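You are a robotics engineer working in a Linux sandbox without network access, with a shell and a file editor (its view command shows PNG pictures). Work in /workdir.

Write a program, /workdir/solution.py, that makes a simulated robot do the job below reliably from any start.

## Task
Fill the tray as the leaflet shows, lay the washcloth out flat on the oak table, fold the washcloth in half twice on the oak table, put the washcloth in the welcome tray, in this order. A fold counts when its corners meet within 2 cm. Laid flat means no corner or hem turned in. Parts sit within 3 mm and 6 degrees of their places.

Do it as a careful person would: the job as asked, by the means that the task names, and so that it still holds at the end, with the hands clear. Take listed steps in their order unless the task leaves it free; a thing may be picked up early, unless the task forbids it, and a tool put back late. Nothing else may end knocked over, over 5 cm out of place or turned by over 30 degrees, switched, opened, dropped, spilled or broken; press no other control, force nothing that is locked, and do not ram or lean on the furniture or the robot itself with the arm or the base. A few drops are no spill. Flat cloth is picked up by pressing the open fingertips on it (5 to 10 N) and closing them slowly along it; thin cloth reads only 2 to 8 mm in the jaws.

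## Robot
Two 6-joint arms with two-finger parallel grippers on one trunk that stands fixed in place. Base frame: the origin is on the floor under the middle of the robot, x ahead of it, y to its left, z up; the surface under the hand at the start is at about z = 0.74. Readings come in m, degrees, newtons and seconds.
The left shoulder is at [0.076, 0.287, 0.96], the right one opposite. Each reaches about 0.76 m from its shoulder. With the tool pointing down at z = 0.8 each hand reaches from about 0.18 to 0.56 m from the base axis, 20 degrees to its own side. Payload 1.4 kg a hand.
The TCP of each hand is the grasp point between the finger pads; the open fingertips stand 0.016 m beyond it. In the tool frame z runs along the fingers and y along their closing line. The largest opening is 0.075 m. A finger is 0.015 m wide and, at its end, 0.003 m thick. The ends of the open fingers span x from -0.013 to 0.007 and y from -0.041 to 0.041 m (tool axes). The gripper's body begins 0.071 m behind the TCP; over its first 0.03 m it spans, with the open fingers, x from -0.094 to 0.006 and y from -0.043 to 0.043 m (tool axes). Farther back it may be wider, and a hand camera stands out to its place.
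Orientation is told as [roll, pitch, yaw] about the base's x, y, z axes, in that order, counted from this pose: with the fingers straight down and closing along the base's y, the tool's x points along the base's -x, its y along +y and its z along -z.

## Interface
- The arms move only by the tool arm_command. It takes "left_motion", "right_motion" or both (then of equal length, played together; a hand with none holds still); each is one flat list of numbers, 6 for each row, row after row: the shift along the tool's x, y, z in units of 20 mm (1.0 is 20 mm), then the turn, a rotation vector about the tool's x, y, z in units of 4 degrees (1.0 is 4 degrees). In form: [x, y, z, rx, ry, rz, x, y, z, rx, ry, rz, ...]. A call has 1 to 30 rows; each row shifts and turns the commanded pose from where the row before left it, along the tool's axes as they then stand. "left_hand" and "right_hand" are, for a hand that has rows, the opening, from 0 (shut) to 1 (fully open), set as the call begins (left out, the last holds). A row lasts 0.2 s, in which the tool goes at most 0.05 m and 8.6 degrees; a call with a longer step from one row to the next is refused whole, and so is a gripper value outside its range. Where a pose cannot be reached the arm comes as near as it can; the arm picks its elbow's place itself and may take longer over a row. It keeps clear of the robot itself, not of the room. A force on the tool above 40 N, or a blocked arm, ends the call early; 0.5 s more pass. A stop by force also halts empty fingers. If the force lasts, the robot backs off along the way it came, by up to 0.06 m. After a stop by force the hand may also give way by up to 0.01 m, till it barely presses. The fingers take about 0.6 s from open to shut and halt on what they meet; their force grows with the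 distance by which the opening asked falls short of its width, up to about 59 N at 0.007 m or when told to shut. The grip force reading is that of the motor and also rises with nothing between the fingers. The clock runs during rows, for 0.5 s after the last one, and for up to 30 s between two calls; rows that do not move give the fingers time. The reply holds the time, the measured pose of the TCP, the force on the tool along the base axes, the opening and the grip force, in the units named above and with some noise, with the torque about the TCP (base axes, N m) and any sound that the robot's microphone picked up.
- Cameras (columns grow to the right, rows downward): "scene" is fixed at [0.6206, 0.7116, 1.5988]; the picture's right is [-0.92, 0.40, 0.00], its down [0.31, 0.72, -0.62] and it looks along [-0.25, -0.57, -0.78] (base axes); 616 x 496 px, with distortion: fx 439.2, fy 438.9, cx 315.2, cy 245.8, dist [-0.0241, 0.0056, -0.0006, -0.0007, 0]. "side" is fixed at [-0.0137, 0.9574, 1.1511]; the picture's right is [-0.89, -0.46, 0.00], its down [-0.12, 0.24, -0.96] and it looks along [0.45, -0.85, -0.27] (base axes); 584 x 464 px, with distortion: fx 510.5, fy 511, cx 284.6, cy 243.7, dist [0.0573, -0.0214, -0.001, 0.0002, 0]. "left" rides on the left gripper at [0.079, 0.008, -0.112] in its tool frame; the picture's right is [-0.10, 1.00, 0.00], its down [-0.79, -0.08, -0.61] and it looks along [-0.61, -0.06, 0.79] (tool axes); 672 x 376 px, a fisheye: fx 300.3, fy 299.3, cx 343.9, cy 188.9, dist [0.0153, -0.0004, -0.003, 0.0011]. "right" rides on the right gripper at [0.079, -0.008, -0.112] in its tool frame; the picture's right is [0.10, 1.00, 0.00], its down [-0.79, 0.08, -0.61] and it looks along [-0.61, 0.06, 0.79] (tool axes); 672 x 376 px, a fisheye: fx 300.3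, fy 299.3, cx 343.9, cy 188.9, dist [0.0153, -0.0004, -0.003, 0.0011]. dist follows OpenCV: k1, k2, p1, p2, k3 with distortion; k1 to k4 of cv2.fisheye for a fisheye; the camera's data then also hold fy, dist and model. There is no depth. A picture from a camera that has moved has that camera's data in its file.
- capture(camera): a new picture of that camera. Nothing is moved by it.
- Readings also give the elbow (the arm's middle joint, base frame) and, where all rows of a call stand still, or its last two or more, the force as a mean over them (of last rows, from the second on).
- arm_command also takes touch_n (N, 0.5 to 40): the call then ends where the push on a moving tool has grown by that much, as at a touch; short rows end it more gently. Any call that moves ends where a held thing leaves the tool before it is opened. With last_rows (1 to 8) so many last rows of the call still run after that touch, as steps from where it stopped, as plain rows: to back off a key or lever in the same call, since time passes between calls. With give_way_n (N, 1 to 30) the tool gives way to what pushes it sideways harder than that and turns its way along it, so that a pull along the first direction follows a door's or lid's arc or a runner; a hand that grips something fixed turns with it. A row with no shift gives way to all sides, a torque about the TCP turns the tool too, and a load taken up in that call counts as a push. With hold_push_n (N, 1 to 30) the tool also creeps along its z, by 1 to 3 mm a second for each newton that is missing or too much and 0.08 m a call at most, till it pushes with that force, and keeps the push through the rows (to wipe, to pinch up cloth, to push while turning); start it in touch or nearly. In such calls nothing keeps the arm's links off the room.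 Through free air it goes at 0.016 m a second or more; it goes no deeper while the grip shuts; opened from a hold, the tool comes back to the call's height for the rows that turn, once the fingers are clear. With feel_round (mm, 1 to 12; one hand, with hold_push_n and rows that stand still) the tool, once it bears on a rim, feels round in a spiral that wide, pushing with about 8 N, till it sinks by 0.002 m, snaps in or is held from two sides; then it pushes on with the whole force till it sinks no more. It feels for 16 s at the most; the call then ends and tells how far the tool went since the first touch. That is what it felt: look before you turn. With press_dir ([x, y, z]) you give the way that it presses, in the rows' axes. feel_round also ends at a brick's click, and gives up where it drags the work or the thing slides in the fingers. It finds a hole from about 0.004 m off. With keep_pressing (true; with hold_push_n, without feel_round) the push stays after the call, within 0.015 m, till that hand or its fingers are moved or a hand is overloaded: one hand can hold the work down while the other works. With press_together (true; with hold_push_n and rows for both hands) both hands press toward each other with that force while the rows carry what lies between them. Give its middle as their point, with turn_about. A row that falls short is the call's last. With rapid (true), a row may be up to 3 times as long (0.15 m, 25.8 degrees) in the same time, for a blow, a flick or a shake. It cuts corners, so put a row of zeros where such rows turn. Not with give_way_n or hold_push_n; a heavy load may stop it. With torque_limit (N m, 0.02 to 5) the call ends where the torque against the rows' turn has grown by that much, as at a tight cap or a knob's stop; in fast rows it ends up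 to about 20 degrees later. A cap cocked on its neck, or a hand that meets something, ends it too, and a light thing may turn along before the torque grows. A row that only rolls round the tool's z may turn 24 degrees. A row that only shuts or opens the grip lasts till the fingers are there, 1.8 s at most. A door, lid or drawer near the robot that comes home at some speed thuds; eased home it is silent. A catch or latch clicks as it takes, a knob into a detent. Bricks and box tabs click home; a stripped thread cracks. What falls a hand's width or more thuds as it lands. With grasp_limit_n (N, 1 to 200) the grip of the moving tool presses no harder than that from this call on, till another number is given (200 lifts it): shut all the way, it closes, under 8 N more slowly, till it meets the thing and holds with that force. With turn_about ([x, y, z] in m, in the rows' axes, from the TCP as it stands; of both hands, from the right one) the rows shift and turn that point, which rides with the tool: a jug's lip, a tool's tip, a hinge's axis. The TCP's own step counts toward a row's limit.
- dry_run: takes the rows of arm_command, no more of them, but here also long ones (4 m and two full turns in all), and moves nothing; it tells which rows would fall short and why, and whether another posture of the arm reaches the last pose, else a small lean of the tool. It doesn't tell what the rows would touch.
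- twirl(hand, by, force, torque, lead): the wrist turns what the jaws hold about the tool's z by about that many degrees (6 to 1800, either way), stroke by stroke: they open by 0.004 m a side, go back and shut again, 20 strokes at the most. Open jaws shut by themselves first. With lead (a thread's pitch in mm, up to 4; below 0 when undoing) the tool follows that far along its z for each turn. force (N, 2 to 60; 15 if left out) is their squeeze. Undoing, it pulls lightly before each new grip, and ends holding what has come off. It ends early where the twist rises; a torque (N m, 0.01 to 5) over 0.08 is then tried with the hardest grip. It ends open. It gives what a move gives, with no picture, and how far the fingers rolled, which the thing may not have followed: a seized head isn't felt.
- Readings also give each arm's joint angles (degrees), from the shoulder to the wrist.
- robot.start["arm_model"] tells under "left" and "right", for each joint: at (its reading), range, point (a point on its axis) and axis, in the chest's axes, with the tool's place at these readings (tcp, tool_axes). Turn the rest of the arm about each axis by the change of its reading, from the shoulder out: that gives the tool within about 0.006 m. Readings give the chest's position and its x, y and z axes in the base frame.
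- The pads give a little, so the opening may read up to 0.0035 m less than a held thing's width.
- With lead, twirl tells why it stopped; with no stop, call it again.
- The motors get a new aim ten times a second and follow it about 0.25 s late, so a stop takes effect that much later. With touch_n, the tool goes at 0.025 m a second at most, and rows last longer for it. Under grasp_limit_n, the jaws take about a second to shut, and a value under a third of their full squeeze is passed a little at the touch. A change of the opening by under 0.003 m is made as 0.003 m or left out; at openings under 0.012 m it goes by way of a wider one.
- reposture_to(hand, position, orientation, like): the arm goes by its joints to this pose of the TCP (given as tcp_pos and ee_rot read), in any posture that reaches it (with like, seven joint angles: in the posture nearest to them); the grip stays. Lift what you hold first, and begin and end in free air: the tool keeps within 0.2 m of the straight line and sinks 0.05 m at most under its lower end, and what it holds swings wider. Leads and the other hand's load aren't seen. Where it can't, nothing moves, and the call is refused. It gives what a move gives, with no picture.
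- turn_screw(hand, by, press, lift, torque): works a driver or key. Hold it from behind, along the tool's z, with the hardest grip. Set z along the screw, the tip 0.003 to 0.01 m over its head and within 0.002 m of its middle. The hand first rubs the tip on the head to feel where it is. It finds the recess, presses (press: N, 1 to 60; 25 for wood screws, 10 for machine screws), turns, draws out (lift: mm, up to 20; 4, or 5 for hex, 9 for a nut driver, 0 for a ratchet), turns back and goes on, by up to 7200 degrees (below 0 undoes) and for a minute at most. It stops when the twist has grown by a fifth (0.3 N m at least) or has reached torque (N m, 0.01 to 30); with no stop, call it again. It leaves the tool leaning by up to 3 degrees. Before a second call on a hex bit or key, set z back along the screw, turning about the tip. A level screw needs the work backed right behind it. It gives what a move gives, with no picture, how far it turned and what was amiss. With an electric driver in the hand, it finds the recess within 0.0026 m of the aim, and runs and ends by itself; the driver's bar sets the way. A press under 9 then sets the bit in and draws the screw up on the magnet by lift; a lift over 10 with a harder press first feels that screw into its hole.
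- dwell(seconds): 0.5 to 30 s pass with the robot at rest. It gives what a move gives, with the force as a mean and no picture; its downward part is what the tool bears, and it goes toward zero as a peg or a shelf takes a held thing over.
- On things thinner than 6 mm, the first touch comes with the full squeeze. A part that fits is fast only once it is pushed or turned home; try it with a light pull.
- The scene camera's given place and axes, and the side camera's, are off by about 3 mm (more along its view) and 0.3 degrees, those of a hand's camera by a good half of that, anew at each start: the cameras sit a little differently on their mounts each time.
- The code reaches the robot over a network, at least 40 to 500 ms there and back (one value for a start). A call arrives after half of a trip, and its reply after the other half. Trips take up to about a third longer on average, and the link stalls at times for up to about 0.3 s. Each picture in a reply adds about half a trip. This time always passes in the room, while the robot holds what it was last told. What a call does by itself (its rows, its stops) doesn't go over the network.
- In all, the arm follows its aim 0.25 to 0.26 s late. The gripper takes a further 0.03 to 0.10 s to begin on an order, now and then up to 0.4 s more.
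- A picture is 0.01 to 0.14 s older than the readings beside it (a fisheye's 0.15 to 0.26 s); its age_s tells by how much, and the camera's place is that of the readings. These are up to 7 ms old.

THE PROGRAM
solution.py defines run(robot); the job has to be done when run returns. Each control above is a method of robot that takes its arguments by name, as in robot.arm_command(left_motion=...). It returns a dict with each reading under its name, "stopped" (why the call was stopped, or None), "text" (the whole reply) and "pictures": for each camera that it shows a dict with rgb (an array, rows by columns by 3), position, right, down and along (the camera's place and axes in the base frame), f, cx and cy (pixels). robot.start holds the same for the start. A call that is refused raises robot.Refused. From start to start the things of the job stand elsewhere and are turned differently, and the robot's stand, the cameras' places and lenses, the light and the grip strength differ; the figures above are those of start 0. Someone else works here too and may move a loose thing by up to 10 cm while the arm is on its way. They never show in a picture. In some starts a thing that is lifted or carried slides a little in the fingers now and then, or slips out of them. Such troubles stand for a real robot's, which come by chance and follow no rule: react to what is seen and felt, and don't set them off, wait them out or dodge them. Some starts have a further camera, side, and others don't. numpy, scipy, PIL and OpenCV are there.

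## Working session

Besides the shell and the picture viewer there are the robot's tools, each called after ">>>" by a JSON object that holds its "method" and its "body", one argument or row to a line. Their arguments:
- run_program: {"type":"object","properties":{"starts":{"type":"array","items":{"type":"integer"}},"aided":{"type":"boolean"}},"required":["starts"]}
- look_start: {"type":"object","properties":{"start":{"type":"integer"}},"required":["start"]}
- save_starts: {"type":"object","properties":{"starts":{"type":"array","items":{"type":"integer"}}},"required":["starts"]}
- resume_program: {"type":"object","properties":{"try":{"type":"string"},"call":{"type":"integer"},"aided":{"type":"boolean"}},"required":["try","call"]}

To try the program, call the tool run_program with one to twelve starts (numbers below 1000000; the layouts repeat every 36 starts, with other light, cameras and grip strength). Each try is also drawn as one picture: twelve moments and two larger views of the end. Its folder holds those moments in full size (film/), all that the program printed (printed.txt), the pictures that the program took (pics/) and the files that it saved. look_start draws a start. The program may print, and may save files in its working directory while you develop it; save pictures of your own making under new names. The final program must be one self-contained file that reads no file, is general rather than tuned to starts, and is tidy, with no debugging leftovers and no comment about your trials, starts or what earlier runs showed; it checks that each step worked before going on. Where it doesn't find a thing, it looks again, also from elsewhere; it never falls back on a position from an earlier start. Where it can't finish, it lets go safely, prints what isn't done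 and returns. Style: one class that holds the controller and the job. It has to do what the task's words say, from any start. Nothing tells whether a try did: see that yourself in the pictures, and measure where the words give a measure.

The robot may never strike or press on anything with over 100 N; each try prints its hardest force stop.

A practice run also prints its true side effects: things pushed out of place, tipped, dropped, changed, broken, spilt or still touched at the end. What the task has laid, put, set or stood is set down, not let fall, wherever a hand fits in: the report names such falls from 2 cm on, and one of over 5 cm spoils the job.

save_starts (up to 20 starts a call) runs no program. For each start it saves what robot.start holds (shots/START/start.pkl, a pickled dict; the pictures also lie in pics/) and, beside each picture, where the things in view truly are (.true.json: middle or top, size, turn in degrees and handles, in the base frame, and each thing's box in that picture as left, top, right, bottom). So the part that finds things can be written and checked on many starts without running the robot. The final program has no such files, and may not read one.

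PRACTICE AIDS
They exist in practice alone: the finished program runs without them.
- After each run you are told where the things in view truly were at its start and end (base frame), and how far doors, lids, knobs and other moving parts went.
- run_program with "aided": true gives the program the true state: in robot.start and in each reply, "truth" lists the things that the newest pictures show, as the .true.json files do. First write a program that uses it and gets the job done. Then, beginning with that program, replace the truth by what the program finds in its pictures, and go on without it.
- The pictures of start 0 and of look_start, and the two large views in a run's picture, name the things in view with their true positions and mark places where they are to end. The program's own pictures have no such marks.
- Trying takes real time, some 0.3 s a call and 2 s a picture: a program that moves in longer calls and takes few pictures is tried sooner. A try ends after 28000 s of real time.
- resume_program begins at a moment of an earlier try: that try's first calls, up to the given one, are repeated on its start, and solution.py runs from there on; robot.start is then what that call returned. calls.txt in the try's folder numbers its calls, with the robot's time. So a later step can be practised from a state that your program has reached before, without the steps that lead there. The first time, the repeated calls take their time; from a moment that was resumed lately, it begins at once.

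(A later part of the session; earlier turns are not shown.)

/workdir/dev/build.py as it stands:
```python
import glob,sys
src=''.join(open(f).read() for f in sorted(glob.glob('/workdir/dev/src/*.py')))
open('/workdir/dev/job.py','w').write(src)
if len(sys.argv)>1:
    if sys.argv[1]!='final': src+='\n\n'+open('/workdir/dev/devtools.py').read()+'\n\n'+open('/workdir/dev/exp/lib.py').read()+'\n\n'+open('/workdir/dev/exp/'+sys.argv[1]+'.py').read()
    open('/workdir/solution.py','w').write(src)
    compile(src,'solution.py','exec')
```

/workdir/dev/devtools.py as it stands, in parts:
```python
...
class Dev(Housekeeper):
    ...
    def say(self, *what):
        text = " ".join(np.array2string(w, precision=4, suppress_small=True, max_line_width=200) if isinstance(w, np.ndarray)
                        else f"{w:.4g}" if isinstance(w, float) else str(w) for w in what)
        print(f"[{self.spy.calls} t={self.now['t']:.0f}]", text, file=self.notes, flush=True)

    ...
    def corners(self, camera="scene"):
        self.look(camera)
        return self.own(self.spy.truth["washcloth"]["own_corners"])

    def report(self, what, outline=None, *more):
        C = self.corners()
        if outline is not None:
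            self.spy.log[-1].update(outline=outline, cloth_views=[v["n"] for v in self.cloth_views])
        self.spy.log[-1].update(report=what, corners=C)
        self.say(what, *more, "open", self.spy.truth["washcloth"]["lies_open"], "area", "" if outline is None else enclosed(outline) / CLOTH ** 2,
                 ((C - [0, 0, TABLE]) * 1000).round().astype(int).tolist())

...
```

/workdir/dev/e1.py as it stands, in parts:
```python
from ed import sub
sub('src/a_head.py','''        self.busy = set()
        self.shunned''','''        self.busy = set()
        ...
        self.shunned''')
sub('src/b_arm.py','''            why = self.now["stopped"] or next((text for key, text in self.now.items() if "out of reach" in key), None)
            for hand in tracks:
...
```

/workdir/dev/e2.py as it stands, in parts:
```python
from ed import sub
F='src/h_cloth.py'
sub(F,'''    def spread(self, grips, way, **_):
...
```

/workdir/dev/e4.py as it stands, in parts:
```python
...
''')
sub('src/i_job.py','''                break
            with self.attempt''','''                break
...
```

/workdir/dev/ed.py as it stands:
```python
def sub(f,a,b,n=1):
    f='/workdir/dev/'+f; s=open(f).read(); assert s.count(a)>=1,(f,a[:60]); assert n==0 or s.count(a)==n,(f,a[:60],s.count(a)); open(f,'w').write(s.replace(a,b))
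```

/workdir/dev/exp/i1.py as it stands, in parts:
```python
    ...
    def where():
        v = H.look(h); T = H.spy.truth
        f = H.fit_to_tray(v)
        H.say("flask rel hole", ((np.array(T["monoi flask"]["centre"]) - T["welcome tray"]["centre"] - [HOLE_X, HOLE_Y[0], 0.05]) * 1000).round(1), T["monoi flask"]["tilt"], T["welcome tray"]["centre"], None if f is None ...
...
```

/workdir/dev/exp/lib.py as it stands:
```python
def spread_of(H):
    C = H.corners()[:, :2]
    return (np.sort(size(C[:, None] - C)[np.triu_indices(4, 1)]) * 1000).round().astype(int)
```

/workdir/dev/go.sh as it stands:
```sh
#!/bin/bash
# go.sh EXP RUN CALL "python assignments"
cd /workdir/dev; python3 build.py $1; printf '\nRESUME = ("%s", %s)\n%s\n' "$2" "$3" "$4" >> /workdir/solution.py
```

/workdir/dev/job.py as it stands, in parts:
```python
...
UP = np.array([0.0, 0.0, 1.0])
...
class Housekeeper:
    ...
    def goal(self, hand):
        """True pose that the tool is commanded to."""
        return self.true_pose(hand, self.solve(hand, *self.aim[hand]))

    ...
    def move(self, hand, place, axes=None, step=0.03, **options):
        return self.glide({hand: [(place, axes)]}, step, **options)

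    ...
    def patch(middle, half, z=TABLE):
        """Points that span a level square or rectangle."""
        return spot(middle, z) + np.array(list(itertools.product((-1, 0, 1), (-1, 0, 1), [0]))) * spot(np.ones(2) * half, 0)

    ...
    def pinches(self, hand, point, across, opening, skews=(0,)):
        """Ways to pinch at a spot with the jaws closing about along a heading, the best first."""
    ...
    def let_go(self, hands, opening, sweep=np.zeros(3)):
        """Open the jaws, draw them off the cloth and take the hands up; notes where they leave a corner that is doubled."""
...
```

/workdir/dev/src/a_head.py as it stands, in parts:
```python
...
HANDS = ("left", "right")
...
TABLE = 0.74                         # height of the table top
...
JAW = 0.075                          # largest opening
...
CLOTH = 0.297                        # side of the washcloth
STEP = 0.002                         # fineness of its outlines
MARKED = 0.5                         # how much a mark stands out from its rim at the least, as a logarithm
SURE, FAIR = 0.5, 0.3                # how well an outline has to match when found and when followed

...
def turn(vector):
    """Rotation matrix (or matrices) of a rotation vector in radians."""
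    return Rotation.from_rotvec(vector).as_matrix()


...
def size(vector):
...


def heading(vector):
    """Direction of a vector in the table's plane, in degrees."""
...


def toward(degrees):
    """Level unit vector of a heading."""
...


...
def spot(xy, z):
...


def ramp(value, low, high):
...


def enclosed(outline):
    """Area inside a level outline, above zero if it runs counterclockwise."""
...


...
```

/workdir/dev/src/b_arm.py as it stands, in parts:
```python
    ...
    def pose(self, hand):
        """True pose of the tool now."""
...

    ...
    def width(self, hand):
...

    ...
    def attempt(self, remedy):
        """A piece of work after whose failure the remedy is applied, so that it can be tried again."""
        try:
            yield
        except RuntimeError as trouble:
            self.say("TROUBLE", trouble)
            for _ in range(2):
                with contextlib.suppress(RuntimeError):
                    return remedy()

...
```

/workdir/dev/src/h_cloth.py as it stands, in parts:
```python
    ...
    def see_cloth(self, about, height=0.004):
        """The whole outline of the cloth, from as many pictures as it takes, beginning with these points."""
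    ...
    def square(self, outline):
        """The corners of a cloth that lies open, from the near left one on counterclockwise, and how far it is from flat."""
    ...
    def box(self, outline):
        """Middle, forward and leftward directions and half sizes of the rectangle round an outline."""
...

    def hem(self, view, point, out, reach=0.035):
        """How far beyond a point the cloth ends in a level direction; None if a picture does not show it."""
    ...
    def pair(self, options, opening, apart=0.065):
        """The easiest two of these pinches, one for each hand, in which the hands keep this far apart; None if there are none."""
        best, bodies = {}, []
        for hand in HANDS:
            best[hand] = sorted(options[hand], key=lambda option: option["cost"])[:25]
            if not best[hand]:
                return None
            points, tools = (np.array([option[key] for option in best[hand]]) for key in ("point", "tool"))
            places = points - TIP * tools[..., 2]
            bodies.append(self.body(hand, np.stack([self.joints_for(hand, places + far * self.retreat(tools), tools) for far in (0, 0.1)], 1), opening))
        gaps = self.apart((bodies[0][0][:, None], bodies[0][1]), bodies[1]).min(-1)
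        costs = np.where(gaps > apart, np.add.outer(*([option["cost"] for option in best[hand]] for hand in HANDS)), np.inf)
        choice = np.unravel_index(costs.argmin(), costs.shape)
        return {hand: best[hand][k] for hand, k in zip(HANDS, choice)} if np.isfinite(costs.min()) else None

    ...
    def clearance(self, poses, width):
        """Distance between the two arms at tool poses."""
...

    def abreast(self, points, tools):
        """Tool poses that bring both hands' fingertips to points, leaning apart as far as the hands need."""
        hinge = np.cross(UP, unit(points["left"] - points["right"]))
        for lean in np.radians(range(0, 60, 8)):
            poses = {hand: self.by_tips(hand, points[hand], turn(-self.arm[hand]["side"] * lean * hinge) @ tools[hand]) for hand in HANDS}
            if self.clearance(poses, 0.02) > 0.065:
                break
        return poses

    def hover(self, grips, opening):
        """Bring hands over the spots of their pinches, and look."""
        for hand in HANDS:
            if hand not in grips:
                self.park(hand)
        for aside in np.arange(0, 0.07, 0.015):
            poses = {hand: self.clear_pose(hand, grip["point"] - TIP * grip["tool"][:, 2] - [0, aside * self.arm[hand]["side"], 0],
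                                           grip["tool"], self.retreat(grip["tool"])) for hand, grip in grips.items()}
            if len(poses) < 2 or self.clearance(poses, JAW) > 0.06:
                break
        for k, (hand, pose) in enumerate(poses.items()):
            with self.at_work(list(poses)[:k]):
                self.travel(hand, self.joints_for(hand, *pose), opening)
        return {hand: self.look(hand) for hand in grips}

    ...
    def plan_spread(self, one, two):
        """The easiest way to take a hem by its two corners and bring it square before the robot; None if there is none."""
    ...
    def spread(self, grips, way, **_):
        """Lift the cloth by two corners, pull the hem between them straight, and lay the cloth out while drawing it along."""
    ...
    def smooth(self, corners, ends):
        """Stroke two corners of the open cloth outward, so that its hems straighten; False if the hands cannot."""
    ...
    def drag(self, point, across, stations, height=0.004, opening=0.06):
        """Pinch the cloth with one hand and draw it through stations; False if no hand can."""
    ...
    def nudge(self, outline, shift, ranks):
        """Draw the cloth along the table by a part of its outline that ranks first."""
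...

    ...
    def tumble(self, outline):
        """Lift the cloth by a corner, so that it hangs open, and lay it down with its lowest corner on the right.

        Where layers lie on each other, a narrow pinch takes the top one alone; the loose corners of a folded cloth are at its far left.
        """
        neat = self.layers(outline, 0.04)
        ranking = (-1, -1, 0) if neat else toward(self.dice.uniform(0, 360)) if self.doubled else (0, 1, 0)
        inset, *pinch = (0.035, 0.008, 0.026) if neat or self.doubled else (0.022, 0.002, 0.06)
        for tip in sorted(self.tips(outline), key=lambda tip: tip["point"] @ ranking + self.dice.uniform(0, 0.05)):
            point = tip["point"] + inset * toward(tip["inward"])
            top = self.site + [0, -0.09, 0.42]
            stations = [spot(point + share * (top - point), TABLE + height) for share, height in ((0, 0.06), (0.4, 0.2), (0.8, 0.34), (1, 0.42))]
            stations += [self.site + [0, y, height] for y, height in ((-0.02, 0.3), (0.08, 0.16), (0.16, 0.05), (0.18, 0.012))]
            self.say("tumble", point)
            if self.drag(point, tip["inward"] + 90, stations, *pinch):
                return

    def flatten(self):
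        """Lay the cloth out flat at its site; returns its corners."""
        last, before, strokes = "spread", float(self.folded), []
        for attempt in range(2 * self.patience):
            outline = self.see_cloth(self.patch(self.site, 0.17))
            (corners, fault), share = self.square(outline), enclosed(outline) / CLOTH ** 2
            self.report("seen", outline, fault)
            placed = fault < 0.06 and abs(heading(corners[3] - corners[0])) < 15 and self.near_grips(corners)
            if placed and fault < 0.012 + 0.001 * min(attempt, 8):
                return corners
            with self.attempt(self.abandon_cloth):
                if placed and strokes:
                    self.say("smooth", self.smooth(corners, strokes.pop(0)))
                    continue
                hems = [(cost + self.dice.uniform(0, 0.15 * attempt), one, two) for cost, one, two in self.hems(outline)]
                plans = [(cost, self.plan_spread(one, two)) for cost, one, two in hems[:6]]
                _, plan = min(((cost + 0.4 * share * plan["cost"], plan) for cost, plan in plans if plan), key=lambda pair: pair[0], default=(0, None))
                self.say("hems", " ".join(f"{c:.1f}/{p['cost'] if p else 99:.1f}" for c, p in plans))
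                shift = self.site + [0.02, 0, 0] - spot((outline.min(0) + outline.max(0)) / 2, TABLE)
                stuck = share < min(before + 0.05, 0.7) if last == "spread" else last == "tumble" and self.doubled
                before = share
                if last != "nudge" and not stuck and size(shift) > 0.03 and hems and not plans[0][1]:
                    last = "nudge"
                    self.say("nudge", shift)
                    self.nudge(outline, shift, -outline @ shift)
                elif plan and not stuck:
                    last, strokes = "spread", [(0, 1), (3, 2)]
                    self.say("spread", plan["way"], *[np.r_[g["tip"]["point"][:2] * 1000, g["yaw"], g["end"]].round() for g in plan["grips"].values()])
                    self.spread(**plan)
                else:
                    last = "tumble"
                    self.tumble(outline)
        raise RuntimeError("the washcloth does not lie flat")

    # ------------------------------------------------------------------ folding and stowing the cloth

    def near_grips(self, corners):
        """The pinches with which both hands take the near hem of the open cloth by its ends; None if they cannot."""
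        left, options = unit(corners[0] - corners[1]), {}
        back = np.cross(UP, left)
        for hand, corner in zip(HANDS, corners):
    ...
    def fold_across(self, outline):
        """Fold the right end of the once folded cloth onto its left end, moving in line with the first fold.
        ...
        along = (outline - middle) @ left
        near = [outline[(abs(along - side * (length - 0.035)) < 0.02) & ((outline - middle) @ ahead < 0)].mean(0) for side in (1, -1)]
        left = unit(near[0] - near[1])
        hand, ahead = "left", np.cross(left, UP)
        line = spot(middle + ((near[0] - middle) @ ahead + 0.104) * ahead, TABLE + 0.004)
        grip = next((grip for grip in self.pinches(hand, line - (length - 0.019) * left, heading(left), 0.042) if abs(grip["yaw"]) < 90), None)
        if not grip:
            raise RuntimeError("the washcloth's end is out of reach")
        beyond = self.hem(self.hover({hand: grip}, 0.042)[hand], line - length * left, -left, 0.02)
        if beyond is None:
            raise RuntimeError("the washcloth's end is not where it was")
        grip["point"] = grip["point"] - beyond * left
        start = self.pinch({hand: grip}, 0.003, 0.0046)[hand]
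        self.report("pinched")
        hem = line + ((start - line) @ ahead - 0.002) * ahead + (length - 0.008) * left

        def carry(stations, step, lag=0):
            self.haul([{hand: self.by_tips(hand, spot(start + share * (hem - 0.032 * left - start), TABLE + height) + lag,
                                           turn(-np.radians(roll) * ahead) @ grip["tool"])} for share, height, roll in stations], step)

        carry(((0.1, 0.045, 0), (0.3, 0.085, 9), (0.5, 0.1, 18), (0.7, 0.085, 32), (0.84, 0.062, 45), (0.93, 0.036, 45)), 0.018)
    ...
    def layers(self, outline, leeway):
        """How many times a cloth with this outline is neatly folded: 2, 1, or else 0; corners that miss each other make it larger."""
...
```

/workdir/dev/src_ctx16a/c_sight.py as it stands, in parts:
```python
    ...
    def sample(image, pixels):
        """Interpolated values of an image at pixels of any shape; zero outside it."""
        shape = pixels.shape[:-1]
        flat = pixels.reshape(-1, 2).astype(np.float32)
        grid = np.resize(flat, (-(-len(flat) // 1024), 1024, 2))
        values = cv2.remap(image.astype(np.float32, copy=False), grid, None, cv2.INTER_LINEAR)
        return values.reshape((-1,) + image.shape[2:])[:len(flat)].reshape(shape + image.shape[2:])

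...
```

```bash
cd /workdir/dev; cat > e3.py <<'E'
from ed import sub
F='src/h_cloth.py'
sub('src/c_sight.py','(-(-len(flat) // 1024), 1024, 2)','(len(flat) // 1024 + 1, 1024, 2)')
sub('src/a_head.py','''SURE, FAIR = 0.5, 0.3  ''','''MISHAPS = (RuntimeError, ValueError, cv2.error)  # what ends a piece of work, but not the program
SURE, FAIR = 0.5, 0.3  ''')
sub('src/b_arm.py','''        except RuntimeError as trouble:
            self.say("TROUBLE", trouble)
            for _ in range(2):
                with contextlib.suppress(RuntimeError):''','''        except MISHAPS as trouble:
            self.say("TROUBLE", trouble)
            for _ in range(2):
                with contextlib.suppress(*MISHAPS):''')
sub('src/i_job.py','''            except RuntimeError as trouble:
                with contextlib.suppress(RuntimeError):''','''            except MISHAPS as trouble:
                with contextlib.suppress(*MISHAPS):''')
sub(F,'''        costs = np.where(gaps > apart, np.add.outer(*([option["cost"] for option in best[hand]] for hand in HANDS)), np.inf)
''','''        costs = np.add.outer(*([option["cost"] for option in best[hand]] for hand in HANDS))
        costs += np.where(gaps > apart, 2 * ramp(gaps - apart, 0.025, 0), np.inf)
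''')
sub(F,'if self.clearance(poses, 0.02) > 0.065:','if self.clearance(poses, 0.02) > 0.078:')
sub(F,'''        for aside in np.arange(0, 0.07, 0.015):''','''        for aside in np.arange(0, 0.07, 0.01):''')
sub(F,'self.clearance(poses, JAW) > 0.06:','self.clearance(poses, JAW) > 0.085:')
sub(F,'''        Where layers lie on each other, a narrow pinch takes the top one alone; the loose corners of a folded cloth are at its far left.
        """
        neat = self.layers(outline, 0.04)
        ranking = (-1, -1, 0) if neat else toward(self.dice.uniform(0, 360)) if self.doubled else (0, 1, 0)
        inset, *pinch = (0.035, 0.008, 0.026) if neat or self.doubled else (0.022, 0.002, 0.06)
        for tip in sorted(self.tips(outline), key=lambda tip: tip["point"] @ ranking + self.dice.uniform(0, 0.05)):
            point = tip["point"] + inset * toward(tip["inward"])
''','''        Where layers lie on each other, a narrow pinch well inside a square corner takes the top one alone.
        The loose corners of a folded cloth are at its far left.
        """
        folded, tips = self.layers(outline, 0.04), self.tips(outline)
        layered = folded or 0.4 < enclosed(outline) / CLOTH ** 2 < 0.55
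        ranks = [-tip["point"][:2].sum() if folded else abs(tip["angle"] - 90) / 300 if layered else tip["point"][1] for tip in tips]
        inset, *pinch = (0.052, 0.006, self.dice.uniform(0.036, 0.05)) if layered or self.doubled else (0.022, 0.002, 0.06)
        for k in np.argsort(ranks + self.dice.uniform(0, 0.05, len(tips))):
            point = tips[k]["point"] + inset * toward(tips[k]["inward"])
''')
sub(F,'''self.drag(point, tip["inward"] + 90, stations, *pinch)''','''self.drag(point, tips[k]["inward"] + 90, stations, *pinch)''')
s=open('/workdir/dev/'+F).read()
a=s.index('    def flatten(self):'); b=s.index('    # ------------------------------------------------------------------ folding and stowing')
s=s[:a]+'''    def flatten(self):
        """Lay the cloth out flat at its site; returns its corners.

        It is spread by one hem after another for as long as that opens it further, and else tumbled.
        """
        last, best, idle, strokes = None, 0, 0, []
        for attempt in range(3 * self.patience):
            outline = self.see_cloth(self.patch(self.site, 0.17))
            (corners, fault), share = self.square(outline), enclosed(outline) / CLOTH ** 2
            self.report("seen", outline, fault)
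            placed = fault < 0.06 and abs(heading(corners[3] - corners[0])) < 15 and self.near_grips(corners)
            if placed and fault < 0.012 + 0.001 * min(attempt, 8):
                return corners
            with self.attempt(self.abandon_cloth):
                if placed and strokes:
                    self.say("smooth", self.smooth(corners, strokes.pop(0)))
                    continue
                idle = 0 if share > best + 0.05 else idle + (last == "spread")
                best = max(best, share)
                hems = self.hems(outline)[:6]
                plans = [(cost + self.dice.uniform(0, 0.2 + 0.6 * idle), self.plan_spread(one, two)) for cost, one, two in hems]
                _, plan = min(((cost + (0.4 if share > 0.87 else 0.1) * plan["cost"], plan) for cost, plan in plans if plan),
                              key=lambda pair: pair[0], default=(0, None))
                self.say("hems", " ".join(f"{c:.1f}/{p['cost'] if p else 99:.1f}" for c, p in plans))
                shift = self.site + [0.02, 0, 0] - spot((outline.min(0) + outline.max(0)) / 2, TABLE)
                stuck = idle > (0 if share < 0.55 else 3 if share < 0.87 else 6) or self.folded and self.layers(outline, 0.04)
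                if last != "nudge" and not stuck and size(shift) > 0.03 and hems and not plans[0][1]:
                    last = "nudge"
                    self.say("nudge", shift)
                    self.nudge(outline, shift, -outline @ shift)
                elif plan and not stuck:
                    last, strokes = "spread", [(0, 1), (3, 2)]
                    self.say("spread", plan["way"], *[np.r_[g["tip"]["point"][:2] * 1000, g["yaw"], g["end"]].round() for g in plan["grips"].values()])
                    self.spread(**plan)
                else:
                    last = "tumble"
                    self.tumble(outline)
                    best = 0
        raise RuntimeError("the washcloth does not lie flat")

'''+s[b:]
open('/workdir/dev/'+F,'w').write(s)
sub(F,'''        grip["point"] = grip["point"] - beyond * left
        start = self.pinch''','''        grip["point"] = grip["point"] - beyond * left
        start = self.pinch''')
sub(F,'''        beyond = self.hem(self.hover({hand: grip}, 0.042)[hand], line''','''        tool, grip["tool"] = grip["tool"], turn(np.radians(SCOOP) * ahead) @ grip["tool"]
        beyond = self.hem(self.hover({hand: grip}, 0.042)[hand], line''')
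sub(F,'''turn(-np.radians(roll) * ahead) @ grip["tool"])}''','''turn(-np.radians(roll) * ahead) @ tool)}''')
sub('src/a_head.py','''STEP = 0.002  ''','''SCOOP = 6                            # degrees by which the jaws lean to get under its end
STEP = 0.002  ''')
E
python3 e3.py; cat > exp/scoop.py <<'E'
def experiment(H):
    global SCOOP
    SCOOP = ROLL
    H.tag = "fold2"
    outline = H.see_cloth(H.patch((0.45, H.site[1]), (0.1, 0.17)), 0.008)
    H.report("fold1", outline, np.array(H.box(outline)[3:]) * 2000)
    pinch = H.pinch
    def spy(grips, *a):
        try:
            return pinch(grips, *a)
        finally:
            print("roll", ROLL, "w %.1f" % (H.width("left") * 1000), "tilt", np.degrees(np.arcsin(H.pose("left")[1][2, 1])).round(1), end=" ")
    H.pinch = spy
    H.fold_across(outline)
    print("spread", spread_of(H))
E
./go.sh scoop 060_start23 382 "ROLL=6"; sed -n 380,386p /workdir/runs/060_start23/calls.txt | cut -c1-100
```

```text
380 715.9 s arm_command
381 716.2 s capture
382 721.6 s arm_command
383 721.9 s capture
384 722.4 s capture
385 724.8 s arm_command
386 725.1 s capture
```

```bash
cd /workdir/dev; ./go.sh scoop 060_start23 384 "ROLL=6"
```

```text
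(no output)
```

>>> {"method": "resume_program", "body": {
  "try": "060_start23",
  "call": 384,
  "aided": true
}}

```text
start 23: the program crashed; ended at 767 s after 21 calls; force stops 0; side effects: none; picture: runs/061_start23/film.png
truly, at the start (base frame, m): monoi flask middle [0.622, -0.462, 0.779], turned 75.0 degrees; lotion flask middle [0.294, -0.433, 0.779], turned 157.0 degrees; bath salts flask middle [0.364, -0.47, 0.779], turned -92.0 degrees; guest soap middle [0.497, -0.451, 0.752], turned -54.0 degrees; bud vase middle [0.622, -0.408, 0.764], turned 75.0 degrees; tiare flower middle [0.607, -0.273, 0.751], turned 124.0 degrees; washcloth middle [0.409, 0.052, 0.76], its own corners [[0.408, 0.149, 0.743], [0.444, 0.053, 0.743], [0.449, 0.0, 0.782], [0.292, 0.087, 0.743]], 32% lying open; oak table top [0.575, 0.275, 0.74], turned -90.0 degrees; welcome tray top [0.383, -0.275, 0.746], turned -90.0 degrees; welcome tray middle [0.43, -0.275, 0.751], turned -90.0 degrees; flower block middle [0.625, -0.045, 0.754], turned -90.0 degrees
truly, at the end (base frame, m): monoi flask middle [0.553, -0.205, 0.785], turned 103.0 degrees; lotion flask middle [0.553, -0.251, 0.785], turned -152.0 degrees; bath salts flask middle [0.553, -0.299, 0.785], turned -60.0 degrees; guest soap middle [0.506, -0.276, 0.764], turned -88.0 degrees; bud vase middle [0.554, -0.345, 0.77], turned 82.0 degrees; tiare flower middle [0.555, -0.344, 0.791], turned 125.0 degrees; washcloth middle [0.445, 0.091, 0.752], its own corners [[0.513, 0.159, 0.743], [0.516, 0.152, 0.769], [0.519, 0.157, 0.758], [0.516, 0.165, 0.747]], 27% lying open; oak table top [0.575, 0.275, 0.74], turned -90.0 degrees; welcome tray top [0.384, -0.277, 0.746], turned -89.0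 degrees; flower block middle [0.625, -0.045, 0.754], turned -90.0 degrees; orange t-shirt middle [0.462, 0.499, 0.766], its own corners (two of the hem, then the upper outer ends) [[0.48, 0.491, 0.741], [0.446, 0.549, 0.741], [0.424, 0.586, 0.745], [0.529, 0.426, 0.741]], the middle of its top edge [0.462, 0.614, 0.741], 24% lying open; welcome tray middle [0.431, -0.277, 0.751], turned -89.0 degrees
roll 6 w 5.3 tilt 6.9 spread [ 6  6  7  8  9 13]
Traceback (most recent call last):
  File "solution.py", line 2740, in run
    keeper.dump()
    ~~~~~~~~~~~^^
  File "solution.py", line 2705, in dump
    pickle.dump(dict(log=self.spy.log, state=state, start={k: v for k, v in self.spy.start.items()}), open("log.pkl", "wb"))
    ~~~~~~~~~~~^^^^^^^^^^^^^^^^^^^^^^^^^^^^^^^^^^^^^^^^^^^^^^^^^^^^^^^^^^^^^^^^^^^^^^^^^^^^^^^^^^^^^^^^^^^^^^^^^^^^^^^^^^^^^
AttributeError: Can't get local object 'experiment.<locals>.spy'
```

```bash
cd /workdir/dev; sed -i 's/^    H.pinch = spy/    H.pinch = spy; H.dump = lambda: None/' exp/scoop.py; ./go.sh scoop 060_start23 384 "ROLL=0"
```

```text
(no output)
```

>>> {"method": "resume_program", "body": {
  "try": "060_start23",
  "call": 384,
  "aided": true
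}}

```text
start 23: the program ran to its end; ended at 772 s after 21 calls; force stops 0; side effects: none; picture: runs/062_start23/film.png
truly, at the start (base frame, m): monoi flask middle [0.622, -0.462, 0.779], turned 75.0 degrees; lotion flask middle [0.294, -0.433, 0.779], turned 157.0 degrees; bath salts flask middle [0.364, -0.47, 0.779], turned -92.0 degrees; guest soap middle [0.497, -0.451, 0.752], turned -54.0 degrees; bud vase middle [0.622, -0.408, 0.764], turned 75.0 degrees; tiare flower middle [0.607, -0.273, 0.751], turned 124.0 degrees; washcloth middle [0.409, 0.052, 0.76], its own corners [[0.408, 0.149, 0.743], [0.444, 0.053, 0.743], [0.449, 0.0, 0.782], [0.292, 0.087, 0.743]], 32% lying open; oak table top [0.575, 0.275, 0.74], turned -90.0 degrees; welcome tray top [0.383, -0.275, 0.746], turned -90.0 degrees; welcome tray middle [0.43, -0.275, 0.751], turned -90.0 degrees; flower block middle [0.625, -0.045, 0.754], turned -90.0 degrees
truly, at the end (base frame, m): monoi flask middle [0.553, -0.205, 0.785], turned 103.0 degrees; lotion flask middle [0.553, -0.251, 0.785], turned -152.0 degrees; bath salts flask middle [0.553, -0.299, 0.785], turned -60.0 degrees; guest soap middle [0.506, -0.276, 0.764], turned -88.0 degrees; bud vase middle [0.554, -0.345, 0.77], turned 82.0 degrees; tiare flower middle [0.555, -0.344, 0.791], turned 125.0 degrees; washcloth middle [0.446, 0.09, 0.752], its own corners [[0.513, 0.158, 0.743], [0.516, 0.148, 0.77], [0.518, 0.158, 0.758], [0.516, 0.164, 0.747]], 26% lying open; oak table top [0.575, 0.275, 0.74], turned -90.0 degrees; welcome tray top [0.384, -0.277, 0.746], turned -89.0 degrees; flower block middle [0.625, -0.045, 0.754], turned -90.0 degrees; orange t-shirt middle [0.462, 0.499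, 0.766], its own corners (two of the hem, then the upper outer ends) [[0.48, 0.491, 0.741], [0.446, 0.549, 0.741], [0.424, 0.586, 0.745], [0.529, 0.426, 0.741]], the middle of its top edge [0.462, 0.614, 0.741], 24% lying open; welcome tray middle [0.431, -0.277, 0.751], turned -89.0 degrees
roll 0 w 5.1 tilt 1.0 spread [ 5  6  7 10 10 16]
```

```bash
cd /workdir/dev; ./go.sh scoop 060_start23 384 "ROLL=10"
```

```text
(no output)
```

>>> {"method": "resume_program", "body": {
  "try": "060_start23",
  "call": 384,
  "aided": true
}}

```text
start 23: the program ran to its end; ended at 749 s after 9 calls; force stops 0; side effects: none; picture: runs/063_start23/film.png
truly, at the start (base frame, m): monoi flask middle [0.622, -0.462, 0.779], turned 75.0 degrees; lotion flask middle [0.294, -0.433, 0.779], turned 157.0 degrees; bath salts flask middle [0.364, -0.47, 0.779], turned -92.0 degrees; guest soap middle [0.497, -0.451, 0.752], turned -54.0 degrees; bud vase middle [0.622, -0.408, 0.764], turned 75.0 degrees; tiare flower middle [0.607, -0.273, 0.751], turned 124.0 degrees; washcloth middle [0.409, 0.052, 0.76], its own corners [[0.408, 0.149, 0.743], [0.444, 0.053, 0.743], [0.449, 0.0, 0.782], [0.292, 0.087, 0.743]], 32% lying open; oak table top [0.575, 0.275, 0.74], turned -90.0 degrees; welcome tray top [0.383, -0.275, 0.746], turned -90.0 degrees; welcome tray middle [0.43, -0.275, 0.751], turned -90.0 degrees; flower block middle [0.625, -0.045, 0.754], turned -90.0 degrees
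truly, at the end (base frame, m): monoi flask middle [0.553, -0.205, 0.785], turned 103.0 degrees; lotion flask middle [0.553, -0.251, 0.785], turned -152.0 degrees; bath salts flask middle [0.553, -0.299, 0.785], turned -60.0 degrees; guest soap middle [0.506, -0.276, 0.764], turned -88.0 degrees; bud vase middle [0.554, -0.345, 0.77], turned 82.0 degrees; tiare flower middle [0.555, -0.344, 0.791], turned 125.0 degrees; washcloth middle [0.442, 0.025, 0.746], its own corners [[0.512, 0.167, 0.743], [0.506, -0.13, 0.743], [0.51, -0.118, 0.751], [0.515, 0.173, 0.753]], 52% lying open; oak table top [0.575, 0.275, 0.74], turned -90.0 degrees; welcome tray top [0.384, -0.277, 0.746], turned -89.0 degrees; welcome tray middle [0.431, -0.277, 0.751], turned -89.0 degrees; flower block middle [0.625, -0.045, 0.754], turned -90.0 degrees; leaflet middle [0.788, -0.257, 0.873], turned -86.0 degrees
roll 10 w 42.0 tilt 5.5 Traceback (most recent call last):
  File "solution.py", line 2736, in run
  File "solution.py", line 2761, in experiment
  File "solution.py", line 2637, in fold_across
  File "solution.py", line 2355, in fold_across
  File "solution.py", line 2757, in spy
  File "solution.py", line 2066, in pinch
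  File "solution.py", line 2048, in press
  File "solution.py", line 402, in glide
  File "solution.py", line 396, in lines
RuntimeError: a straight move is beyond the left arm
```

```bash
cd /workdir/dev; cat > exp/peel.py <<'E'
def experiment(H):
    H.tag = "peel"
    for opening, y, across in ((0.034, 0.1, 0), (0.04, 0.02, 0), (0.046, -0.06, 45), (0.052, 0.09, 45), (0.04, -0.05, 90), (0.046, 0.03, 90), (0.06, 0.1, 135), (0.036, -0.04, 135)):
        outline = H.see_cloth(H.patch((0.45, H.site[1]), (0.1, 0.17)), 0.008)
        point = spot(outline.mean(0) + [0.02, y - 0.02, 0], TABLE + 0.004)
        grip = min((g for h in HANDS for g in H.pinches(h, point, across, opening, range(-15, 16, 15))[:1]), key=lambda g: g["cost"])
        hand = grip["hand"]
        H.hover({hand: grip}, opening)
        with contextlib.suppress(RuntimeError):
            H.pinch({hand: grip}, 0.006)
        w = H.width(hand)
        H.move(hand, H.goal(hand)[0] + 0.025 * UP)
        print(opening, hand[0], round(w * 1000, 1), round(H.width(hand) * 1000, 1), end=" | ")
        H.move(hand, H.goal(hand)[0] - 0.03 * UP)
        H.let_go([hand], 0.06)
E
./go.sh peel 060_start23 384 ""
```

```text
(no output)
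```

>>> {"method": "resume_program", "body": {
  "try": "060_start23",
  "call": 384,
  "aided": true
}}

```text
start 23: the program ran to its end; ended at 992 s after 121 calls; force stops 0; side effects: none; picture: runs/064_start23/film.png
truly, at the start (base frame, m): monoi flask middle [0.622, -0.462, 0.779], turned 75.0 degrees; lotion flask middle [0.294, -0.433, 0.779], turned 157.0 degrees; bath salts flask middle [0.364, -0.47, 0.779], turned -92.0 degrees; guest soap middle [0.497, -0.451, 0.752], turned -54.0 degrees; bud vase middle [0.622, -0.408, 0.764], turned 75.0 degrees; tiare flower middle [0.607, -0.273, 0.751], turned 124.0 degrees; washcloth middle [0.409, 0.052, 0.76], its own corners [[0.408, 0.149, 0.743], [0.444, 0.053, 0.743], [0.449, 0.0, 0.782], [0.292, 0.087, 0.743]], 32% lying open; oak table top [0.575, 0.275, 0.74], turned -90.0 degrees; welcome tray top [0.383, -0.275, 0.746], turned -90.0 degrees; welcome tray middle [0.43, -0.275, 0.751], turned -90.0 degrees; flower block middle [0.625, -0.045, 0.754], turned -90.0 degrees
truly, at the end (base frame, m): monoi flask middle [0.553, -0.205, 0.785], turned 103.0 degrees; lotion flask middle [0.553, -0.251, 0.785], turned -152.0 degrees; bath salts flask middle [0.553, -0.299, 0.785], turned -60.0 degrees; guest soap middle [0.506, -0.276, 0.764], turned -88.0 degrees; bud vase middle [0.554, -0.345, 0.77], turned 82.0 degrees; tiare flower middle [0.555, -0.344, 0.791], turned 125.0 degrees; washcloth middle [0.472, 0.031, 0.749], its own corners [[0.553, 0.17, 0.743], [0.521, -0.113, 0.743], [0.534, -0.088, 0.749], [0.555, 0.148, 0.748]], 45% lying open; oak table top [0.575, 0.275, 0.74], turned -90.0 degrees; welcome tray top [0.384, -0.277, 0.746], turned -89.0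 degrees; flower block middle [0.625, -0.045, 0.754], turned -90.0 degrees; welcome tray middle [0.431, -0.277, 0.751], turned -89.0 degrees; orange t-shirt middle [0.462, 0.499, 0.766], its own corners (two of the hem, then the upper outer ends) [[0.48, 0.491, 0.741], [0.446, 0.549, 0.741], [0.424, 0.586, 0.745], [0.529, 0.426, 0.741]], the middle of its top edge [0.462, 0.614, 0.741], 24% lying open; leaflet middle [0.788, -0.257, 0.873], turned -86.0 degrees
0.034 l 4.3 4.3 | 0.04 l 6.7 6.7 | 0.046 r 4.2 4.2 | 0.052 l 7.0 7.0 | 0.04 r 4.6 4.6 | 0.046 l 4.0 4.0 | 0.06 l 7.0 7.0 | 0.036 r 3.2 3.2 | cpu 5 MB 210 t 991.8 calls 505
```

```bash
cd /workdir/dev; wc -l src/*.py; cat src/i_job.py
```

```text
   178 src/a_head.py
   252 src/b_arm.py
   266 src/c_sight.py
   231 src/d_plan.py
    14 src/e_reach.py
   254 src/f_find.py
   641 src/g_parts.py
   609 src/h_cloth.py
    79 src/i_job.py
  2524 total

    # ------------------------------------------------------------------ the job

    def see_block(self):
        """The flower block as it now stands; None if it is nowhere to be seen."""
        if "block" in self.things:
            view = self.observe(HANDS, self.patch(self.middle("block"), 0.05), 0.25, 20)
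            if view and self.track(view, "block"):
                return self.things["block"]
        with contextlib.suppress(RuntimeError):
            self.search("block")
        return self.things.get("block")

    def move_block(self, places, axes):
        """See to it that the flower block stands on one of these spots, turned as given."""
        for _ in range(self.patience // 2 if len(places) else 0):
            block = self.see_block()
            if block is None:
                break
            turned = min((block["axes"] @ turn(k * np.pi / 2 * UP) for k in range(4)), key=lambda option: size(twist(option @ axes.T)))
            self.note("block", block["place"], turned)
            self.say("block", (block["place"] - places[size(places - block["place"]).argmin()]) * 1000, np.degrees(twist(turned @ axes.T)[2]))
            if size(places - block["place"]).min() < 0.025 and size(twist(turned @ axes.T)) < np.radians(15):
                return
            plan = self.plan("block", [(place, axes, 0) for place in places])
            if plan is None:
                break
            with self.attempt(self.recover):
                if self.take(plan):
                    self.set_down(plan)
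        raise RuntimeError("the flower block is not where it should be")

    def set_block_aside(self):
        """Take the flower block to a free spot by the tray, having noted where it belongs."""
        self.home = self.home or self.things["block"]
        spots = self.tray_points([[0.21, 0.04, 0], [0.21, -0.04, 0], [0.1, -0.165, 0], [0, -0.165, 0], [-0.1, -0.165, 0]])
        self.move_block(spots[self.gap(spots, ["block"]) > 0.045], self.home["axes"])

    def unblock(self, name):
        """Set the flower block aside, once only, if it stands close by a part; False if it does not."""
        if self.home or not self.see_block() or size((self.middle("block") - self.middle(name))[:2]) > 0.09:
            return False
        self.set_block_aside()
        return True

    def clear_site(self):
        """Note where the flower block stands, and set it aside if the cloth needs its place."""
        block = self.see_block()
        self.home = self.home or block
        if block and block["place"][0] - self.site[0] < CLOTH / 2 + 0.033 and abs(block["place"][1] - self.site[1]) < CLOTH / 2 + 0.06:
            self.set_block_aside()

    def tidy_up(self):
        """Put the flower block back, see that the tray is still filled, and take the hands away."""
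        try:
            if self.home:
                self.move_block(self.home["place"][None], self.home["axes"])
        finally:
            self.check_tray()
            for hand in HANDS:
                self.park(hand)

    def work(self):
        """Do the steps in their order; after one that fails, let go and tell what is left."""
        steps = [("filling the tray", self.fill_tray), ("making room for the washcloth", self.clear_site),
                 ("flattening and folding the washcloth", self.fold_twice), ("putting it in the tray", self.stow), ("tidying up", self.tidy_up)]
        for k, (_, step) in enumerate(steps):
            try:
                step()
            except MISHAPS as trouble:
                with contextlib.suppress(*MISHAPS):
                    self.recover() if self.load or k < 2 else self.abandon_cloth()
                print(f"Stopped, as {trouble}. Not done:", ", ".join(name for name, _ in steps[k:]))
                return
        print("The tray is filled and holds the folded washcloth.")


def run(robot):
    Housekeeper(robot).work()
```

```bash
cd /workdir/dev; cat src/a_head.py; cat build.py; cat exp/all.py
```

```text
"""Fill the welcome tray as its leaflet shows, then flatten, fold and stow the washcloth."""
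import contextlib
import itertools

import cv2
import numpy as np
from scipy import ndimage, optimize
from scipy.spatial.transform import Rotation

HANDS = ("left", "right")
OTHER = {"left": "right", "right": "left"}
JOINTS = [0, 1, 3, 4, 5, 6]          # the six real joints among the seven readings
STIFFNESS = np.array([80.0, 80, 80, 10, 10, 10])  # of the joints, N m per radian
RUN_UP = np.radians([1, 1.6, 1.8, -3.4, 1, 1])     # how far they all turn on the last stretch to an exact pose
UP = np.array([0.0, 0.0, 1.0])
TABLE = 0.74                         # height of the table top
CLUTTER = 0.085                      # nothing loose on it stands higher
JAW = 0.075                          # largest opening
PLATE = (0.16, 0.433, 0.861)         # front, half width and top of the plate that carries the arms
TIP = 0.016                          # fingertips beyond the TCP
RELEASE = 0.004                      # how far each finger opens to let a part go
VASE_HEIGHT = 0.048
GLOSS = 0.002                        # by how much the vase's mirroring wall makes it seem farther in the jaws
CLOTH = 0.297                        # side of the washcloth
SCOOP = 6                            # degrees by which the jaws lean to get under its end
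STEP = 0.002                         # fineness of its outlines
MARKED = 0.5                         # how much a mark stands out from its rim at the least, as a logarithm
MISHAPS = (RuntimeError, ValueError, cv2.error)  # what ends a piece of work, but not the program
SURE, FAIR = 0.5, 0.3                # how well an outline has to match when found and when followed

# The tray, in its own frame: origin under its middle, x toward the row of holes.
TRAY_HALF = (0.150, 0.105)
TRAY_TOP = 0.022
BAY = (-0.047, 0.0965, 0.0987)       # x of the middle, half sizes
BAY_FLOOR = 0.006
RECESS = (0.0746, 0.0169, 0.0267)
HOLE_X, HOLE_R = 0.122, 0.0151
HOLE_Y = (0.0700, 0.0231, -0.0238, -0.0701)

# What an arm's readings may be off by: joint zeros, give under gravity, play, base and hand offsets.
FLAW_MEAN = np.r_[np.zeros(6), 0.001, 0.0003, 0.012, 0.012, 0.002, 0.001, 0, 0, -0.005, 0, -0.014, np.zeros(6)]
FLAW_SPREAD = np.r_[0.015, 0.015, 0.015, 0.045, 0.035, 0.04, 0.0003, 0.0005, 0.006, 0.006, 0.002, 0.001,
                    0.012, 0.005, 0.004, 0.005, 0.007, 0.0015, 0.0015, 0.002, 0.003, 0.003, 0.003]

# The hand's shape in its tool frame: points on a finger (y from its pad) and balls (x, y, z, radius).
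FINGER = np.array([[0, 0, 0.016], [0, 0.003, 0.016], [0.007, 0.004, 0.009], [-0.013, 0.003, 0.007], [0.008, 0, -0.005],
                   [0.008, 0.007, -0.02], [-0.012, 0.006, -0.01], [-0.033, 0.005, -0.02], [-0.033, 0, -0.02],
                   [0.009, 0.016, -0.043], [-0.02, 0.01, -0.04], [-0.05, 0.008, -0.043], [0.01, 0.026, -0.066],
                   [-0.04, 0.02, -0.066], [-0.088, 0.005, -0.06]])
BALLS = np.array([[x, y, -0.089, 0.02] for x in (-0.076, -0.044, -0.012) for y in (-0.025, 0, 0.025)]
                 + [[-0.044, 0, -0.13, 0.035], [-0.044, 0, -0.17, 0.042], [0.01, 0, -0.125, 0.012],
                    [0.045, 0, -0.125, 0.012], [0.09, 0, -0.122, 0.025]])
GUARD = 0.004 + np.repeat([0, 0.027, 0.01, 0, -0.008], [30, 9, 2, 3, 5])  # what the robot keeps between these and its body


def turn(vector):
    """Rotation matrix (or matrices) of a rotation vector in radians."""
    return Rotation.from_rotvec(vector).as_matrix()


def twist(matrix):
    """Rotation vector of a rotation matrix."""
    return Rotation.from_matrix(matrix).as_rotvec()


def facing(yaw, pitch=0.0, roll=0.0):
    """Tool axes for angles in degrees; a pitch below zero points the fingers forward."""
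    angles = np.stack(np.broadcast_arrays(roll, pitch, yaw), -1)
    return Rotation.from_euler("xyz", angles, degrees=True).as_matrix() * [-1, 1, -1]


def unit(vector):
    vector = np.asarray(vector, float)
    return vector / (np.linalg.norm(vector, axis=-1, keepdims=True) + 1e-12)


def size(vector):
    return np.linalg.norm(vector, axis=-1)


def heading(vector):
    """Direction of a vector in the table's plane, in degrees."""
    return np.degrees(np.arctan2(vector[1], vector[0]))


def toward(degrees):
    """Level unit vector of a heading."""
    angle = np.radians(degrees)
    return np.stack([np.cos(angle), np.sin(angle), 0 * angle], -1)


def wrap(degrees, period=360):
    return (degrees + period / 2) % period - period / 2


def spot(xy, z):
    return np.array([xy[0], xy[1], z])


def ramp(value, low, high):
    return np.clip((value - low) / (high - low), 0, 1)


def enclosed(outline):
    """Area inside a level outline, above zero if it runs counterclockwise."""
    x, y = outline[:, 0], outline[:, 1]
    return (x @ np.roll(y, -1) - y @ np.roll(x, -1)) / 2


def shape(profile, balls, grip, square=False, crown=None, mark=None):
    """A mesh of stacked rings from rows (z, half length, half width, tinted up to the next row), all in mm.

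    balls cover the part; grip is the height at which it is held; crown is the radius and the heights of an
    untinted head that may hide the rest; mark is the height and radius of a round spot on top, and the tint it lacks.
    """
    rows = np.concatenate([np.linspace(a, [*b[:3], a[3]], int(size(np.subtract(a, b)[:3]) / 6) + 1, endpoint=False)
                           for a, b in zip(profile, profile[1:])] + [profile[-1:]])
    circle = toward(np.arange(32) * 11.25)
    ring = np.clip(circle * 2 ** 0.5, -1, 1) if square else circle
    mesh = ring * rows[:, None, [1, 2, 0]] + rows[:, :1, None] * UP
    head = None if crown is None else np.concatenate([circle * crown[0] + z * UP for z in crown[1:]]) / 1000
    return dict(mesh=mesh / 1000, tinted=rows[:-1, 3] > 0, balls=np.array(balls) / 1000, grip=grip / 1000,
                crown=head, square=square, mark=mark and (mark[0] / 1000, mark[1] / 1000, mark[2]))


FLASK = shape([(0, 0, 0, 1), (0, 14.5, 14.5, 1), (0.6, 15, 15, 1), (22.4, 15, 15, 0), (47, 15, 15, 1), (56, 15, 15, 1),
               (61, 12.8, 12.8, 1), (64, 9.5, 9.5, 0)],
              [(0, 0, 12, 15), (0, 0, 30, 15), (0, 0, 48, 15), (0, 0, 69, 10)], 48, crown=(9.5, 64, 78))
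VASE = shape([(0, 0, 0, 1), (0, 12.5, 12.5, 1), (2.5, 15, 15, 1), (48, 15, 15, 1), (48, 0, 0, 1)],
             [(0, 0, 12, 15), (0, 0, 34, 15)], 37, mark=(48, 4.8, 2))
FLOWER = shape([(0, 0, 0, 1), (0, 2.5, 2.5, 1), (51, 2.5, 2.5, 1), (54, 5.5, 5.5, 1), (62, 5.5, 5.5, 0)],
               [(0, 0, 5, 4), (0, 0, 20, 4), (0, 0, 35, 4), (0, 0, 60, 20)], 64, crown=(18, 62, 66), mark=(64.5, 3.1, 1))
SOAP = shape([(0, 0, 0, 1), (0, 23.5, 13.5, 1), (2.5, 25.7, 15.7, 1), (21.5, 25.7, 15.7, 1), (24, 23.5, 13.5, 1), (24, 0, 0, 1)],
             [(-11, 0, 8, 18), (11, 0, 8, 18)], 17, square=True)
BLOCK = shape([(0, 0, 0, 1), (0, 22, 22, 1), (28, 22, 22, 1), (28, 0, 0, 1)],
              [(x, y, 14, 14) for x in (-10, 10) for y in (-10, 10)], 20, square=True, mark=(28, 3, 2))

# Each part with the mix of redness, blueness and brightness that sets it off, and its seat in the tray.
PARTS = {
    "yellow flask": dict(FLASK, mix=(-0.5, -1, 0), seat=(HOLE_X, HOLE_Y[0], BAY_FLOOR), rim=TRAY_TOP),
    "pink flask": dict(FLASK, mix=(1, 1, 0), seat=(HOLE_X, HOLE_Y[1], BAY_FLOOR), rim=TRAY_TOP),
    "blue flask": dict(FLASK, mix=(-1, 0.6, -0.2), seat=(HOLE_X, HOLE_Y[2], BAY_FLOOR), rim=TRAY_TOP),
    "vase": dict(VASE, mix=(-0.8, 0, -0.6), seat=(HOLE_X, HOLE_Y[3], BAY_FLOOR), rim=TRAY_TOP),
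    "flower": dict(FLOWER, mix=(-1, -0.4, 0), seat=(HOLE_X, HOLE_Y[3], BAY_FLOOR + 0.012), rim=BAY_FLOOR + VASE_HEIGHT),
    "soap": dict(SOAP, mix=(-1.5, -1, 0), seat=(RECESS[0], 0, 0.012), rim=TRAY_TOP),
    "block": dict(BLOCK, mix=None),
}
ORDER = [name for name, part in PARTS.items() if "seat" in part]


class Housekeeper:
    """Controller of the two arms, their sight, and the job."""

    def __init__(self, robot):
        self.robot = robot
        self.now = robot.start
        self.arm = {h: self.read_arm(h) for h in HANDS}
        self.flaw = {h: FLAW_MEAN.copy() for h in HANDS}
        self.aim = {h: self.reading(h) for h in HANDS}
        self.mount = {h: self.read_mount(h) for h in HANDS}
        self.dice = np.random.default_rng(0)
        self.last_moved = None
        self.busy = set()
        self.adrift = set()
        self.shunned = {hand: [] for hand in HANDS}
        self.backdrop = 1.0
        self.tray = None
        self.sightings = []
        self.things = {}
        self.oak = {}
        self.seated = []
        self.load = None
        self.clues = []
        self.blind = []
        self.edge = self.site = self.home = None
        self.folded = False
        self.doubled = []
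        self.patience = 12
import glob,sys
src=''.join(open(f).read() for f in sorted(glob.glob('/workdir/dev/src/*.py')))
open('/workdir/dev/job.py','w').write(src)
if len(sys.argv)>1:
    if sys.argv[1]!='final': src+='\n\n'+open('/workdir/dev/devtools.py').read()+'\n\n'+open('/workdir/dev/exp/lib.py').read()+'\n\n'+open('/workdir/dev/exp/'+sys.argv[1]+'.py').read()
    open('/workdir/solution.py','w').write(src)
    compile(src,'solution.py','exec')
def experiment(H):
    H.patience = 8
    H.work()
```

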